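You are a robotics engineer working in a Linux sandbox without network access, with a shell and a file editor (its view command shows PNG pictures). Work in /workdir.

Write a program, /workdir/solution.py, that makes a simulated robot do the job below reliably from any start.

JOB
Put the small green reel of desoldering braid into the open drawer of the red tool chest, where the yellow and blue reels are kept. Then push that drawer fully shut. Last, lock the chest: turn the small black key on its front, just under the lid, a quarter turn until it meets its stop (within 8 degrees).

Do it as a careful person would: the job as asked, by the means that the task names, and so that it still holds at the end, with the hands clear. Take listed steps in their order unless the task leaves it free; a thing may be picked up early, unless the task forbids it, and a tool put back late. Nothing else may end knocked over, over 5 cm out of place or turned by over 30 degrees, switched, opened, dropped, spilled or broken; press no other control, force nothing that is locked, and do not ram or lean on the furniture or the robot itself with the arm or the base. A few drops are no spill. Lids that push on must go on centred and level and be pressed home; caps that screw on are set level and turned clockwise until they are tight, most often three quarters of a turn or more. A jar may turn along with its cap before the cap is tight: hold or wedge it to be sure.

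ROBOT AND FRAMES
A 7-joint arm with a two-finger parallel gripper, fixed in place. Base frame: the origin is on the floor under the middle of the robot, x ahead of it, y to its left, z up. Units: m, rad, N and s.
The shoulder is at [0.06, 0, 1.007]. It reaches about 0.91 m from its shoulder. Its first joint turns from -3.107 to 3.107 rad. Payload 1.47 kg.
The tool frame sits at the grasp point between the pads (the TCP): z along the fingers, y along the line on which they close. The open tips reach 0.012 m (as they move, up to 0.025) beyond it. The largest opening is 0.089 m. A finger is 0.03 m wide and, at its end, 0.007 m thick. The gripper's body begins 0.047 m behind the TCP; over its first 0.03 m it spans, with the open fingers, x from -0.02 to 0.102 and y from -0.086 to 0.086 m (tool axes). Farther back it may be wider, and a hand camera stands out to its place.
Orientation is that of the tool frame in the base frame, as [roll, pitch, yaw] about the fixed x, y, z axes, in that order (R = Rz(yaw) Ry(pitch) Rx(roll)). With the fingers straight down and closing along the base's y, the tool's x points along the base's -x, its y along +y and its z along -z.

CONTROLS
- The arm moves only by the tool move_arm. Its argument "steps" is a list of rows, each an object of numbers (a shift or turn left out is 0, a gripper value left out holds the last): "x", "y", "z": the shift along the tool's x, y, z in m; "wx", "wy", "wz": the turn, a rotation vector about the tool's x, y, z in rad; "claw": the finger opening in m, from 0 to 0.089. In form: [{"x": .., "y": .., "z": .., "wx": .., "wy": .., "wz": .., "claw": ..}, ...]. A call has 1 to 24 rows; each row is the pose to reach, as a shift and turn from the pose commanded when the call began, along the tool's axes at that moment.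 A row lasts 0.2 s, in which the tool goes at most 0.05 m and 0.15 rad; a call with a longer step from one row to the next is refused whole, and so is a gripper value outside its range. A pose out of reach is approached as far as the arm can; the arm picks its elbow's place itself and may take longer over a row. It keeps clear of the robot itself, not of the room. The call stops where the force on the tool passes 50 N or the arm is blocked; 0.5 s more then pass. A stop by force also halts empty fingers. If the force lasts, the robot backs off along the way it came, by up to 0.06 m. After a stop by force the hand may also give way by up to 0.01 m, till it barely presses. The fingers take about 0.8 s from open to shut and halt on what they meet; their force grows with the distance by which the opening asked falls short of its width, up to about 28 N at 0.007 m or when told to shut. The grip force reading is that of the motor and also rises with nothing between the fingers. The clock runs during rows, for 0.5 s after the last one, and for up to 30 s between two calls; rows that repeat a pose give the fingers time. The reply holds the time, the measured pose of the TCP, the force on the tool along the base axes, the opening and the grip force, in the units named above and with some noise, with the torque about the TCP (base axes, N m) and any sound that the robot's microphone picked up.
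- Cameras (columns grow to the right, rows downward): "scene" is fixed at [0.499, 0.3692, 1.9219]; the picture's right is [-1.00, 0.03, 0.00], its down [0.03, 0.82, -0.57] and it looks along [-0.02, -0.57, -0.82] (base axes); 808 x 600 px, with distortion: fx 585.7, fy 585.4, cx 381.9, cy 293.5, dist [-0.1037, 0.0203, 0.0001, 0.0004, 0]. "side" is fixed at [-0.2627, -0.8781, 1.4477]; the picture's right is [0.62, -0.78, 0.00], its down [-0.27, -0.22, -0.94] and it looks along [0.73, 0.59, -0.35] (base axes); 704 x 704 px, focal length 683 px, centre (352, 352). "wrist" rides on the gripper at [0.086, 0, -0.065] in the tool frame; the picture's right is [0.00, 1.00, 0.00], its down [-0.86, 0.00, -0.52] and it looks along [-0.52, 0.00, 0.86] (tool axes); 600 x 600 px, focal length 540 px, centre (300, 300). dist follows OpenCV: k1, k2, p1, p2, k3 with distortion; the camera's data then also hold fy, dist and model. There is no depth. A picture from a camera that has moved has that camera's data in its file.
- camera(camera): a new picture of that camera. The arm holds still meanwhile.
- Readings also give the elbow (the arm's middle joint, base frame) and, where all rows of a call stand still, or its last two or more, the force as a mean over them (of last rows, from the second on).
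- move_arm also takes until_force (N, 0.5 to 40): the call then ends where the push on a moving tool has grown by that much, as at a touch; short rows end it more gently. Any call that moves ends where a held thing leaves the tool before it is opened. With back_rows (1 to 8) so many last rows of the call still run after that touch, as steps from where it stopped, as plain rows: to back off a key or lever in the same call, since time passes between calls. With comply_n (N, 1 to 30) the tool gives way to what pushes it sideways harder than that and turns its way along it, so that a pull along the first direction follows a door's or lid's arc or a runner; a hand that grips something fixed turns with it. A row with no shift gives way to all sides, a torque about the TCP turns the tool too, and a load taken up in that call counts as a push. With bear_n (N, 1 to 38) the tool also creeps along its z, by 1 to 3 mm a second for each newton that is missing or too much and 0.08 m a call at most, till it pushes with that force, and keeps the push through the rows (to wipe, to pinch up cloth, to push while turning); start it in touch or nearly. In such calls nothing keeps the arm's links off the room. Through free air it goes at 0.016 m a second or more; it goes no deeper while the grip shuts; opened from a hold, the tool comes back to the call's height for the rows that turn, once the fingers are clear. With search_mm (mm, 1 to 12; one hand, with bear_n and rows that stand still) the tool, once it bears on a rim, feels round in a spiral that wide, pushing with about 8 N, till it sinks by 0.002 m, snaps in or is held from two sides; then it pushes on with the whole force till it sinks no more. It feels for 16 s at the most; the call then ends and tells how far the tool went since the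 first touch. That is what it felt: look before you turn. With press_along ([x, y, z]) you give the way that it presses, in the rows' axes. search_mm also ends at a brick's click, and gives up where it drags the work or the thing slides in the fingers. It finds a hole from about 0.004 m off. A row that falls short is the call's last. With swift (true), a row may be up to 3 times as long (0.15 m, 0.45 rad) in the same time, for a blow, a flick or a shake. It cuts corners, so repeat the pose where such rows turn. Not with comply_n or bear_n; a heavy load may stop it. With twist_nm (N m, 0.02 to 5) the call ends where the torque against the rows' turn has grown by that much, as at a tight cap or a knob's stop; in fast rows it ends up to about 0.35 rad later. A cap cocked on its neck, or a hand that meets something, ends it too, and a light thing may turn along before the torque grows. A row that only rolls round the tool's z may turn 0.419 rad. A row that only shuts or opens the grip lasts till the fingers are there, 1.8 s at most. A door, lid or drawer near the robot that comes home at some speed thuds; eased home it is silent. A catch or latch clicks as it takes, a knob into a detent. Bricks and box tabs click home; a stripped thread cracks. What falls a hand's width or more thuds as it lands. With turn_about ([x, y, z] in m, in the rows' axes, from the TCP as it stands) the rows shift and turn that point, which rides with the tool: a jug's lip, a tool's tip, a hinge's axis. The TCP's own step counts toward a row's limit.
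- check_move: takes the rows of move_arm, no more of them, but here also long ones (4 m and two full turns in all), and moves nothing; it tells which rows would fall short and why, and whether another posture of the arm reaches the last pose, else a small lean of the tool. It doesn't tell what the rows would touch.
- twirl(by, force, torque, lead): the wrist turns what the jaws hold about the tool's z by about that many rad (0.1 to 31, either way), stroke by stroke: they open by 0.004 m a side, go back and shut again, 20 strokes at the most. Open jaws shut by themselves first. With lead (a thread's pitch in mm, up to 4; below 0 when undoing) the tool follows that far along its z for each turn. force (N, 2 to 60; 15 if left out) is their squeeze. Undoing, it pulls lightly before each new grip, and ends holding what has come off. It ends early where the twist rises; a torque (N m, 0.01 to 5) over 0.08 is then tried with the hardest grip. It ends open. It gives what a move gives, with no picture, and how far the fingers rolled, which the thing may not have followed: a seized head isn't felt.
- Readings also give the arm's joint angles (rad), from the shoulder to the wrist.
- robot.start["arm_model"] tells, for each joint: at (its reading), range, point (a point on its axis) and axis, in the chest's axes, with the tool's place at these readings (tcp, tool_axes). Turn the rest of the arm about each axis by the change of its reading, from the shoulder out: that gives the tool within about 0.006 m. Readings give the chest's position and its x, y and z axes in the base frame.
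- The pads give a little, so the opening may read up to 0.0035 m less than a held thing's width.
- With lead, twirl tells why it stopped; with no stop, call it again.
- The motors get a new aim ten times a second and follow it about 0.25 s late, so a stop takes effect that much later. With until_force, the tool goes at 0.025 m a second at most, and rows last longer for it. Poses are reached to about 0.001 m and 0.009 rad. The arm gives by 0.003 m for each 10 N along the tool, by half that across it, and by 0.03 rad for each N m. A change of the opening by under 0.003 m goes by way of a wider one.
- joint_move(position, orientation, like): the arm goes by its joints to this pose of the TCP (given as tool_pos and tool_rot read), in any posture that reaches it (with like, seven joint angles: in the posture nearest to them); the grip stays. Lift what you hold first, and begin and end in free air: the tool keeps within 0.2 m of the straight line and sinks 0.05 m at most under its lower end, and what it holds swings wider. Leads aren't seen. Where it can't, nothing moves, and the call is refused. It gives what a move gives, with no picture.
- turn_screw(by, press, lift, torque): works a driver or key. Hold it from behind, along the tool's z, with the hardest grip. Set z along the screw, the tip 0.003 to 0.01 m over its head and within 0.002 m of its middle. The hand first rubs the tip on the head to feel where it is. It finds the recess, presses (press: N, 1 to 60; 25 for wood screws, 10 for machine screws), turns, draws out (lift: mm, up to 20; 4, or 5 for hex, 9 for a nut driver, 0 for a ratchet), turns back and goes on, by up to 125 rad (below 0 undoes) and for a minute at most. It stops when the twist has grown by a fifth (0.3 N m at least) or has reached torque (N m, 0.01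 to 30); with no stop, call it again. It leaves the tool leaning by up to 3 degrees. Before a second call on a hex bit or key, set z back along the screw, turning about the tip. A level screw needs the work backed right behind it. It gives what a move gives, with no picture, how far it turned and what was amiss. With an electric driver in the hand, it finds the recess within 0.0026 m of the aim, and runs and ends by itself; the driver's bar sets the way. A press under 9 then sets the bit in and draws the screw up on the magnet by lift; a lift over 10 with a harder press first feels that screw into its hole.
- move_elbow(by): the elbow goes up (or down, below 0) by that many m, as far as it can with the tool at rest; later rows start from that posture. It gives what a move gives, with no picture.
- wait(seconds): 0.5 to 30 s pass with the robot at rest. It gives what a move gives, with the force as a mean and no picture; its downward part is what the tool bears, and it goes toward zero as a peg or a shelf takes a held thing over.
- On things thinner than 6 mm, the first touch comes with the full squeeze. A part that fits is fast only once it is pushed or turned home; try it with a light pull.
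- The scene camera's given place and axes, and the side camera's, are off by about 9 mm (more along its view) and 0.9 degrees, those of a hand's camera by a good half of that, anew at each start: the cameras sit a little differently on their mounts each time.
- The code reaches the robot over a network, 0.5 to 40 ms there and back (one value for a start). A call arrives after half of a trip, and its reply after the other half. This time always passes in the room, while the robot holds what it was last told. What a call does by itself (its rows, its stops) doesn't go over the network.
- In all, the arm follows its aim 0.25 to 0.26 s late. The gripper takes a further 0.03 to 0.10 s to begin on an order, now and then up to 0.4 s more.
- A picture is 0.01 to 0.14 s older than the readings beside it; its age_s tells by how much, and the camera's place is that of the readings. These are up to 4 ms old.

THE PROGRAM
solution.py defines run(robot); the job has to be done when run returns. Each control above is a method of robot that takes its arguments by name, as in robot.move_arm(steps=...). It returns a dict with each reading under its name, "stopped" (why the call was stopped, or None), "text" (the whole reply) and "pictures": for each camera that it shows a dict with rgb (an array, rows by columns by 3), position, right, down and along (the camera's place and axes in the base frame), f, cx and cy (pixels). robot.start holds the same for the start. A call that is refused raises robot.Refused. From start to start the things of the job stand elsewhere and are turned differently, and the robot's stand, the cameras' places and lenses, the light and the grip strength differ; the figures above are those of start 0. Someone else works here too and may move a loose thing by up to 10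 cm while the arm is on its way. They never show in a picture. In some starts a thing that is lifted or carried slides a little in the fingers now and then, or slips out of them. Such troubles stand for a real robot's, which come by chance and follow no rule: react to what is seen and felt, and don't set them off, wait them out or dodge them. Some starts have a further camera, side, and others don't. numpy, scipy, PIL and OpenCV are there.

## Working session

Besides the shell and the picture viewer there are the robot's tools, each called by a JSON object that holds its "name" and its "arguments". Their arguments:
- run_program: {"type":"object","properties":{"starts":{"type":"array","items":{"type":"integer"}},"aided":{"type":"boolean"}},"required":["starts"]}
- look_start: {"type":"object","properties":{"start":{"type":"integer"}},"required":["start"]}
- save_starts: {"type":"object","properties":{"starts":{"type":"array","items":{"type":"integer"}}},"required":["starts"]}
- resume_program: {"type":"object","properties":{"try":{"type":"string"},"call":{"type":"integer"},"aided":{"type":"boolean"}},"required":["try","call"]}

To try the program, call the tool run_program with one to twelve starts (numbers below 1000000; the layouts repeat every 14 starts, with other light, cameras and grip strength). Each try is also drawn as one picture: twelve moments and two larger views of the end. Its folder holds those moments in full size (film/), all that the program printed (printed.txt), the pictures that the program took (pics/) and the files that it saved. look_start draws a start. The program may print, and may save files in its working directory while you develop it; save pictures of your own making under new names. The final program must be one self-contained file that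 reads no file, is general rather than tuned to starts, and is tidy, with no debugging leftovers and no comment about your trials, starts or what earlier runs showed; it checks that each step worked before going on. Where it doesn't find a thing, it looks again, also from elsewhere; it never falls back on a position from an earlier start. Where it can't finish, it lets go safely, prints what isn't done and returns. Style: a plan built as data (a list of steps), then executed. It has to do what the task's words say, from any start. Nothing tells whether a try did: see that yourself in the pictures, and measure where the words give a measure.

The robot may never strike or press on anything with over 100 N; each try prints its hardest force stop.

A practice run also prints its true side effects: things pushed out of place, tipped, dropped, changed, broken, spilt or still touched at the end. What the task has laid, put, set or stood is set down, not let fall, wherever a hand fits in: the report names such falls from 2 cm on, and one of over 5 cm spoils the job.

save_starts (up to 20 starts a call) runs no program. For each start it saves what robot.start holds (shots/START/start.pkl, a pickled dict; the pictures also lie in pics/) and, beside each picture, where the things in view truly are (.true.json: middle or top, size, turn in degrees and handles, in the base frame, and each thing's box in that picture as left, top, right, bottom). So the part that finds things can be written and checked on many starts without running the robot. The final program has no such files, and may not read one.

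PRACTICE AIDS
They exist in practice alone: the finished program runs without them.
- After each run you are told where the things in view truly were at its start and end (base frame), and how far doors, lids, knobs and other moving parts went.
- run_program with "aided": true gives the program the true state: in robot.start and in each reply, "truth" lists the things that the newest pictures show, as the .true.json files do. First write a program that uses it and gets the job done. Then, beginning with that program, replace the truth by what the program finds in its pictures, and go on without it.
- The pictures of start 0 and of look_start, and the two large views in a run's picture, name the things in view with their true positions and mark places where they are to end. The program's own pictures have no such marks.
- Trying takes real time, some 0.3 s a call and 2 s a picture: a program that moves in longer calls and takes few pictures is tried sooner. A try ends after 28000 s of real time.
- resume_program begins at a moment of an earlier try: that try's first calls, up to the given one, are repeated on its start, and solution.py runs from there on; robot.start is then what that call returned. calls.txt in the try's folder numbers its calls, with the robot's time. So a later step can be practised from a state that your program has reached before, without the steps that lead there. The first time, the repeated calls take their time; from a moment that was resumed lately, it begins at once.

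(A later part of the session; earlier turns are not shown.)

```bash
cd /workdir && sed -n 830,1201p solution.py
```

```text
        """Looks at one place after another, following any green patch until it is in full view."""
        require(not self.hand.holds(STILL_ON_REEL), "the hand is not empty")
        self.hand.grip(WIDE_OPEN)
        for place in self.places_to_search():
            for _ in range(3):
                view = self.look_down_at(place)
                reels = self.green_reels(view, 1.5) if view else []
                if not reels:
                    break
                centred = np.linalg.norm(reels[0].centre - place) < 0.06
                place = reels[0].centre
                if centred and reels[0].misfit < (0.6 if self.chest.in_drawer(place) else 0.3):
                    self.reel, self.clutter = place, clutter_around(view, place)
                    self.label_up = shows_label(view, place)
                    print(f"The green reel lies at {place.round(3)} m, "
                          f"label {'up' if self.label_up else 'down'}.")
                    return
                if centred:
                    break
        raise Setback("the green reel is nowhere in sight")

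    # -- moving the reel

    def approach_reel(self, best_tilt):
        """Lines up for the grasp in reach that leaves most room; returns its yaw and tilt."""
        chest, foot = self.chest, self.reel - REEL_HEIGHT / 2 * UP
        options = []
        for tilt, swing in itertools.product((30, 38, 46, 54, 60), range(-75, 76, 15)):
            yaw = bearing(foot) + np.radians(swing)
            grasp = grip_pose(foot, yaw, tilt)
            low = shifted(grasp, HOVER_HEIGHT * UP)
            high = drawn_back(low, HOVER_BACK)
            gap = chest.clearance([high, low, grasp], AROUND_REEL).min()
            ahead, aside, _ = ((self.clutter - foot) @ turned([0, 0, yaw])).T
            in_the_way = (np.abs(ahead - 0.005) < 0.02) & (np.abs(aside) < AROUND_REEL / 2 + 0.015)
            cost = (abs(swing) + 3 * abs(tilt - best_tilt) + in_the_way.sum()
                    + 10000 * max(0, 0.015 - gap))
            if gap > LEAST_GAP:
                beyond = shifted(low, 0.015 * heading(bearing(foot)))
                options.append((cost, yaw, tilt, [high, beyond, grasp]))
        for _, yaw, tilt, route in sorted(options, key=lambda option: option[0]):
            if self.hand.reaches(route) and self.travel(route[0]):
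                return yaw, tilt
        raise Setback("the reel lies where the hand cannot grasp it")

    def sight_reel_again(self, slack):
        """Measures the reel from close by; it must still lie where it was."""
        view = self.look()
        reels = self.green_reels(view, 0.4)
        require(reels, "the reel has gone from under the hand")
        reel, before = reels[0], self.reel
        # An upturned reel shows its wider underside, which then lies above its middle.
        radius, lift = (REEL_COLOUR_RADIUS, 0) if self.label_up else (REEL_RADIUS, REEL_HEIGHT / 2)
        distance = reel.distance * radius / REEL_COLOUR_RADIUS
        by_size = view.position + distance * reel.direction - lift * UP
        self.reel = by_size if by_size[2] > reel.centre[2] + 0.007 else reel.centre
        require(np.linalg.norm((self.reel - before)[:2]) < slack, "the reel has moved")

    def reel_must_stay(self):
        """A reel that fell into the drawer is set down anew, unless the hand cannot get at it."""
        return self.tries_in_drawer >= 3 and self.chest.in_drawer(self.reel)

    def pick_reel(self, best_tilt=30):
        """Feels for the surface with the open fingers, shuts them on the reel and lifts it."""
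        hand, in_drawer = self.hand, self.chest.in_drawer(self.reel)
        self.tries_in_drawer += in_drawer
        hand.grip(AROUND_REEL)
        yaw, self.tilt = self.approach_reel(best_tilt)

        def above_reel(height):
            return grip_pose(self.reel + (height - REEL_HEIGHT / 2) * UP, yaw, self.tilt)

        self.sight_reel_again(0.012)
        hand.move(above_reel(HOVER_HEIGHT), step=0.015)
        self.sight_reel_again(0.003)

        # The tips come forward as they shut, so they touch down first and then rise by as much.
        closing_drop = (reel_in_grip()[2] - tip_reach(AROUND_REEL)) * np.cos(np.radians(self.tilt))
        # On the bench they feel all the way down; in the drawer, another reel may lie beneath.
        underlay = 0 if in_drawer else self.reel[2] - REEL_HEIGHT / 2 - self.chest.bench
        touched = hand.feel(above_reel(-closing_drop - underlay - 0.005), force=2.5, step=0.0012)
        height = hand.pose.position[2] + closing_drop - above_reel(0).position[2] if touched else 0
        require(height < 0.006, "a finger came down on something")
        hand.move(above_reel(height + 0.0006))
        hand.grip(0.0)
        if not hand.holds(ON_REEL):
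            hand.grip(AROUND_REEL)
            raise Setback("the fingers missed the reel")
        self.tries_in_drawer = 0
        lifted = above_reel(HOVER_HEIGHT)
        if in_drawer:
            self.carry(lifted)
        else:
            self.carry(lifted, drawn_back(lifted, HOVER_BACK))

    def under_hand(self):
        """Where a reel would lie that came straight down from the fingers."""
        chest, (position, axes) = self.chest, self.hand.pose
        surface = chest.floor if chest.in_drawer(position) else chest.bench
        return np.append((position + axes @ reel_in_grip())[:2], surface + REEL_HEIGHT / 2)

    def carry(self, *route, **pace):
        """Moves with the reel in hand. If it slips out, notes where it will have landed."""
        stopped = self.hand.follow(route, **pace)
        if not self.hand.holds(STILL_ON_REEL):
            self.reel = self.under_hand()
            raise Setback("the reel slipped out of the fingers")
        require(not stopped, stopped)

    def reel_needs_no_turning(self):
        return self.label_up or self.reel_must_stay()

    def turn_reel_over(self):
        """Stands the reel on its rim and draws it along, so that it swivels on in the fingers."""
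        hand, chest = self.hand, self.chest
        self.pick_reel(best_tilt=60)
        require(self.tilt > 50, "the fingers hold it too steeply for a quarter turn")
        grip = grip_pose(-REEL_HEIGHT / 2 * UP, 0.0, self.tilt)
        middle = grip.axes.T @ -grip.position  # of the reel, in the tool frame
        away = chest.yaw - np.radians(135)     # from the chest and from its drawer

        def holding(height, yaw, tilt):
            axes = facing(yaw, tilt)
            return Pose(chest.point(*BESIDE_DRAWER) + height * UP - axes @ middle, axes)

        route = self.route_to(holding(0.04, chest.yaw, 25))
        swing = [holding(0.04, (chest.yaw + away) / 2, 0), holding(0.04, away, -30)]
        require(route and hand.reaches(route + swing), "the arm has no room to turn it")
        self.carry(*route, *swing)
        self.reel = self.under_hand()
        touched = hand.feel(holding(REEL_RADIUS - 0.008, away, -30), force=2.5, step=0.0012)
        require(touched and hand.holds(STILL_ON_REEL), "the reel did not come to stand on its rim")
        hand.follow([shifted(hand.pose, 0.016 * heading(away) - 0.003 * UP)], step=0.001,
                    bear_n=14, press_along=(hand.pose.axes.T @ -UP).tolist())
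        hand.grip(AROUND_REEL)
        self.regroup()
        self.find_reel()
        require(self.label_up, "the reel still lies label down")

    def choose_spot(self):
        """The pose that sets the reel on the drawer's floor with most room all round."""
        chest = self.chest
        front = INSIDE_U - chest.opening
        places = np.mgrid[front + 0.03:-0.03:0.005,
                          DRAWER_V[0] + 0.04:DRAWER_V[1] - 0.04:0.005].reshape(2, -1).T
        require(len(places), "the drawer is not open far enough")
        feet = chest.point(*places.T, DRAWER_FLOOR)
        others = cKDTree(self.contents[:, :2])
        beside_reel = np.minimum(others.query(feet[:, :2])[0], places[:, 0] - front) - REEL_RADIUS
        fingers = hand_shape(OFF_REEL)
        fingers = fingers[fingers[:, 2] > 0, :3]
        best = (0.005, None)
        for swing in (0, -15, 15, -30, 30):
            poses = [grip_pose(foot, chest.yaw + np.radians(swing), self.tilt) for foot in feet]
            tips = np.array([pose.position + fingers @ pose.axes.T for pose in poses])
            gaps = [chest.clearance([shifted(pose, height * UP) for pose in poses], OFF_REEL)
                    for height in (0, 0.025, 0.05)]
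            room = np.min(gaps + [beside_reel, others.query(tips[..., :2])[0].min(1)], axis=0)
            best = max(best, (room.max() - abs(swing) * 1e-4, poses[room.argmax()]),
                       key=lambda scored: scored[0])
        require(best[1], "the drawer has no room for the reel as it is held")
        return best[1]

    def beside_drawer(self):
        """The pose that holds the reel just over the bench, to the right of the open drawer."""
        return grip_pose(self.chest.point(*BESIDE_DRAWER) + 0.04 * UP, self.chest.yaw, self.tilt)

    def carry_reel(self):
        """Carries the reel low over the bench, up beside the drawer and slowly over its wall."""
        self.spot = self.choose_spot()
        over_spot = shifted(self.spot, (DRAWER_RIM - DRAWER_FLOOR + 0.01) * UP)
        low = self.beside_drawer()
        high = Pose(np.append(low.position[:2], over_spot.position[2]), over_spot.axes)
        first, *rest = [over_spot] if self.chest.in_drawer(self.reel) else [low, high]
        route = self.route_to(first)
        require(route and self.hand.reaches([*route, *rest, over_spot]),
                "the arm has no way to the drawer")
        self.carry(*route, *rest)
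        self.carry(over_spot, step=0.012)

    def set_reel_down(self):
        """Lowers the reel until it touches, and only then opens the fingers."""
        hand, spot = self.hand, self.spot
        self.reel = self.under_hand()
        touched = (hand.feel(shifted(spot, HOVER_HEIGHT * UP), force=2.5, step=0.003)
                   or hand.feel(shifted(spot, -0.008 * UP), force=2.5, step=0.0012))
        require(hand.holds(STILL_ON_REEL), "the reel slipped out of the fingers")
        require(touched and hand.pose.position[2] < spot.position[2] + HOVER_HEIGHT,
                "the reel did not come down on the drawer's floor")
        hand.grip(OFF_REEL)
        hand.move(shifted(spot, 0.05 * UP), step=0.02)

    def check_reel_stowed(self):
        self.hand.grip(AROUND_REEL)
        view = self.look_down_at(self.reel)
        reels = self.green_reels(view, 0.6) if view else []
        require(reels and self.chest.in_drawer(reels[0].centre), "the reel is not in the drawer")
        require(shows_label(view, reels[0].centre) or not self.label_up, "the reel has tipped over")
        print("The green reel lies in the drawer.")

    # -- the drawer

    def shut_drawer(self):
        """Pushes on the drawer's pull with the shut finger tips and eases it home."""
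        hand, chest = self.hand, self.chest
        corner = np.array([FINGER_HALF_WIDTH, 0, tip_reach(0)])

        def pushing(opening, rise=0.0):
            # The fingers level out as they near the chest, so that the camera stays behind them.
            axes = facing(chest.yaw, np.interp(opening, [0.04, 0.15], [55, 38]))
            tip = chest.point(PULL_U - opening, np.mean(DRAWER_V), PULL_W + rise)
            return Pose(tip - axes @ corner, axes)

        hand.grip(0.0)
        ready = chest.opening + 0.015
        require(self.travel(pushing(ready, rise=0.05)), "there is no way to the drawer's front")
        hand.move(pushing(ready), step=0.02)
        for opening, force, step in ((0.04, 8, 0.005), (0.006, 8, 0.005), (-0.01, 6, 0.0003)):
            stuck = opening < ready and hand.feel(pushing(opening), force, step)
            if stuck:
                break
        left = PULL_U - chest.local(hand.pose.position + hand.pose.axes @ corner)[0]
        chest.opening = max(left, 0.0)
        hand.move(pushing(chest.opening + 0.03))
        require(stuck and left < 0.004, f"the drawer is not home ({left:.3f} m to go)")
        chest.opening = 0.0
        print("The drawer is shut.")

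    # -- the key

    def face_key(self, u, roll):
        return self.chest_pose(u, 0, 0, 90, roll)

    def key_roll(self):
        return np.degrees(turn_between(self.face_key(0, 0).axes, self.hand.pose.axes)[2])

    def is_at_key(self):
        position, axes = self.hand.pose
        return np.linalg.norm(position - self.chest.origin) < 0.075 and abs(axes[2, 2]) < 0.2

    def take_key(self):
        """Sights the lock all through the turn, which centres the roll on it, and grips the key."""
        hand, chest = self.hand, self.chest
        hand.grip(AROUND_KEY)
        views, sighted = [], 0
        for roll in (90, 45, 0):
            require(self.travel(self.face_key(OFF_KEY_U, roll)), "there is no way to the key")
            views.append(self.look())
            sighted += self.read_chest(views[-1], 0.012)
        require(sighted >= 2, "the lock is not in sight")
        angle = key_angle([self.calibrated(view) for view in views], chest)
        angle = 0 if abs(angle) < 8 else min(angle, 90)
        hand.move(self.face_key(-0.07, angle))
        on_key = self.face_key(ON_KEY_U - tip_reach(0), angle)
        require(not hand.feel(on_key, force=3, step=0.003), "a finger met the key end on")
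        hand.move(on_key)
        hand.grip(0.0)
        require(hand.holds(ON_KEY), "the fingers missed the key")

    def turn_key(self):
        """Turns clockwise, slowly at the end, until the key's stop twists back."""
        hand = self.hand
        u = self.chest.local(hand.pose.position)[0]
        if self.key_roll() < 80:
            hand.follow([self.face_key(u, 82)], turn=0.06, twist_nm=0.3)
        stopped = hand.follow([self.face_key(u, 100)], turn=0.015, twist_nm=0.2)
        require(hand.holds(ON_KEY), "the key slipped out of the fingers")
        require(stopped and "torque" in stopped, "the key met no stop")
        require(self.key_roll() > 86, f"the key sticks at {self.key_roll():.0f} degrees")

    def release_key(self):
        self.hand.grip(AROUND_KEY)
        self.hand.move(self.face_key(OFF_KEY_U, self.key_roll()), step=0.02)
        angle = key_angle([self.look()], self.chest)
        require(abs(angle - 90) <= 8, f"the key stands at {angle} degrees, not at its stop")
        print(f"The key stands at its stop, turned by {angle} degrees.")

    def stand_clear(self):
        require(self.travel(self.chest_pose(-0.13, 0, 0.05, 70, 45), self.face_key(-0.11, 90)),
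                "there is no way back")

    # -- after a setback

    def lay_reel_aside(self):
        """Sets a reel that is still held on the bench, beside the drawer if there is a way."""
        hand = self.hand
        hand.follow(self.route_to(self.beside_drawer()) or [])
        self.reel = self.under_hand()
        if hand.holds(STILL_ON_REEL):
            hand.feel(shifted(hand.pose, -0.35 * UP), force=2.5, step=0.002)
            require(self.height_over_reel() < 0.04, "the reel is too high to be let go")
            hand.grip(OFF_REEL)

    def height_over_reel(self):
        return self.hand.pose.position[2] - self.under_hand()[2]

    def let_go(self):
        """Leaves the hand empty and a little way off whatever it was at."""
        hand = self.hand
        if self.is_at_key():
            hand.grip(AROUND_KEY)
            hand.move(self.face_key(OFF_KEY_U, self.key_roll()), step=0.02)
        elif hand.holds(STILL_ON_REEL):
            self.lay_reel_aside()
        if self.height_over_reel() < 0.03:
            raised = shifted(hand.pose, HOVER_HEIGHT * UP)
            hand.follow([raised, drawn_back(raised, HOVER_BACK)], step=0.02)

    def regroup(self):
        """Lets go, and undoes the stretch or twist that far and low reaches leave in the arm."""
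        if self.chest is None:
            return
        self.let_go()
        self.hand.unlock_elbow()
        # With the fingers in line with the forearm, the wrist turns over in little room.
        *in_line, bent = (aloft(bearing(self.chest.origin), 0.45, 0.45, tilt)
                          for tilt in (95, 110, 78))
        if self.hand.is_twisted() and self.travel(*in_line):
            self.hand.untwist_to(bent)


# ---------------------------------------------------------------- the plan

# After a setback the plan goes on from the step's again_from, until the step has had its tries.
# Then it ends, unless the later steps can do without that one.
Step = namedtuple("Step", "name action again_from tries needless_if vital", defaults=[None, True])

PLAN = [
    Step("find the tool chest", Job.find_chest, Job.find_chest, 3),
    Step("measure the chest", Job.measure_chest, Job.find_chest, 3),
    Step("find the green reel", Job.find_reel, Job.find_reel, 3),
    Step("turn the reel label up", Job.turn_reel_over, Job.find_reel, 10, Job.reel_needs_no_turning,
         vital=False),
    Step("pick up the reel", Job.pick_reel, Job.find_reel, 10, Job.reel_must_stay),
    Step("carry the reel to the drawer", Job.carry_reel, Job.find_reel, 8, Job.reel_must_stay),
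    Step("set the reel down there", Job.set_reel_down, Job.find_reel, 5, Job.reel_must_stay),
    Step("see that the reel lies in the drawer", Job.check_reel_stowed, Job.find_reel, 4),
    Step("push the drawer shut", Job.shut_drawer, Job.shut_drawer, 3),
    Step("take hold of the key", Job.take_key, Job.take_key, 3),
    Step("turn the key to its stop", Job.turn_key, Job.shut_drawer, 3),
    Step("let go of the key", Job.release_key, Job.take_key, 3),
    Step("stand clear", Job.stand_clear, Job.stand_clear, 2),
]


def attempt(name, action, job):
    """Tells whether an action worked, and prints why not."""
    try:
        action(job)
    except (Setback, job.hand.robot.Refused) as setback:
        print(f"Could not {name}: {setback}.")
        return False
    return True


def run(robot):
    job, setbacks, index = Job(robot), Counter(), 0
    while index < len(PLAN):
        step = PLAN[index]
        skipped = setbacks[step] == step.tries or (step.needless_if and step.needless_if(job))
        if skipped or attempt(step.name, step.action, job):
            index += 1
            continue
        attempt("get the hand clear", Job.regroup, job)
        setbacks[step] += 1
        if setbacks[step] == step.tries and step.vital:
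            print("Not done:", "; ".join(left.name for left in PLAN[index:]))
            return
        index = [earlier.action for earlier in PLAN].index(step.again_from)
    print("Done: the reel is in the drawer, the drawer is shut and the chest is locked.")
    if not job.label_up:
        print("Not done: the reel lies upside down.")
```

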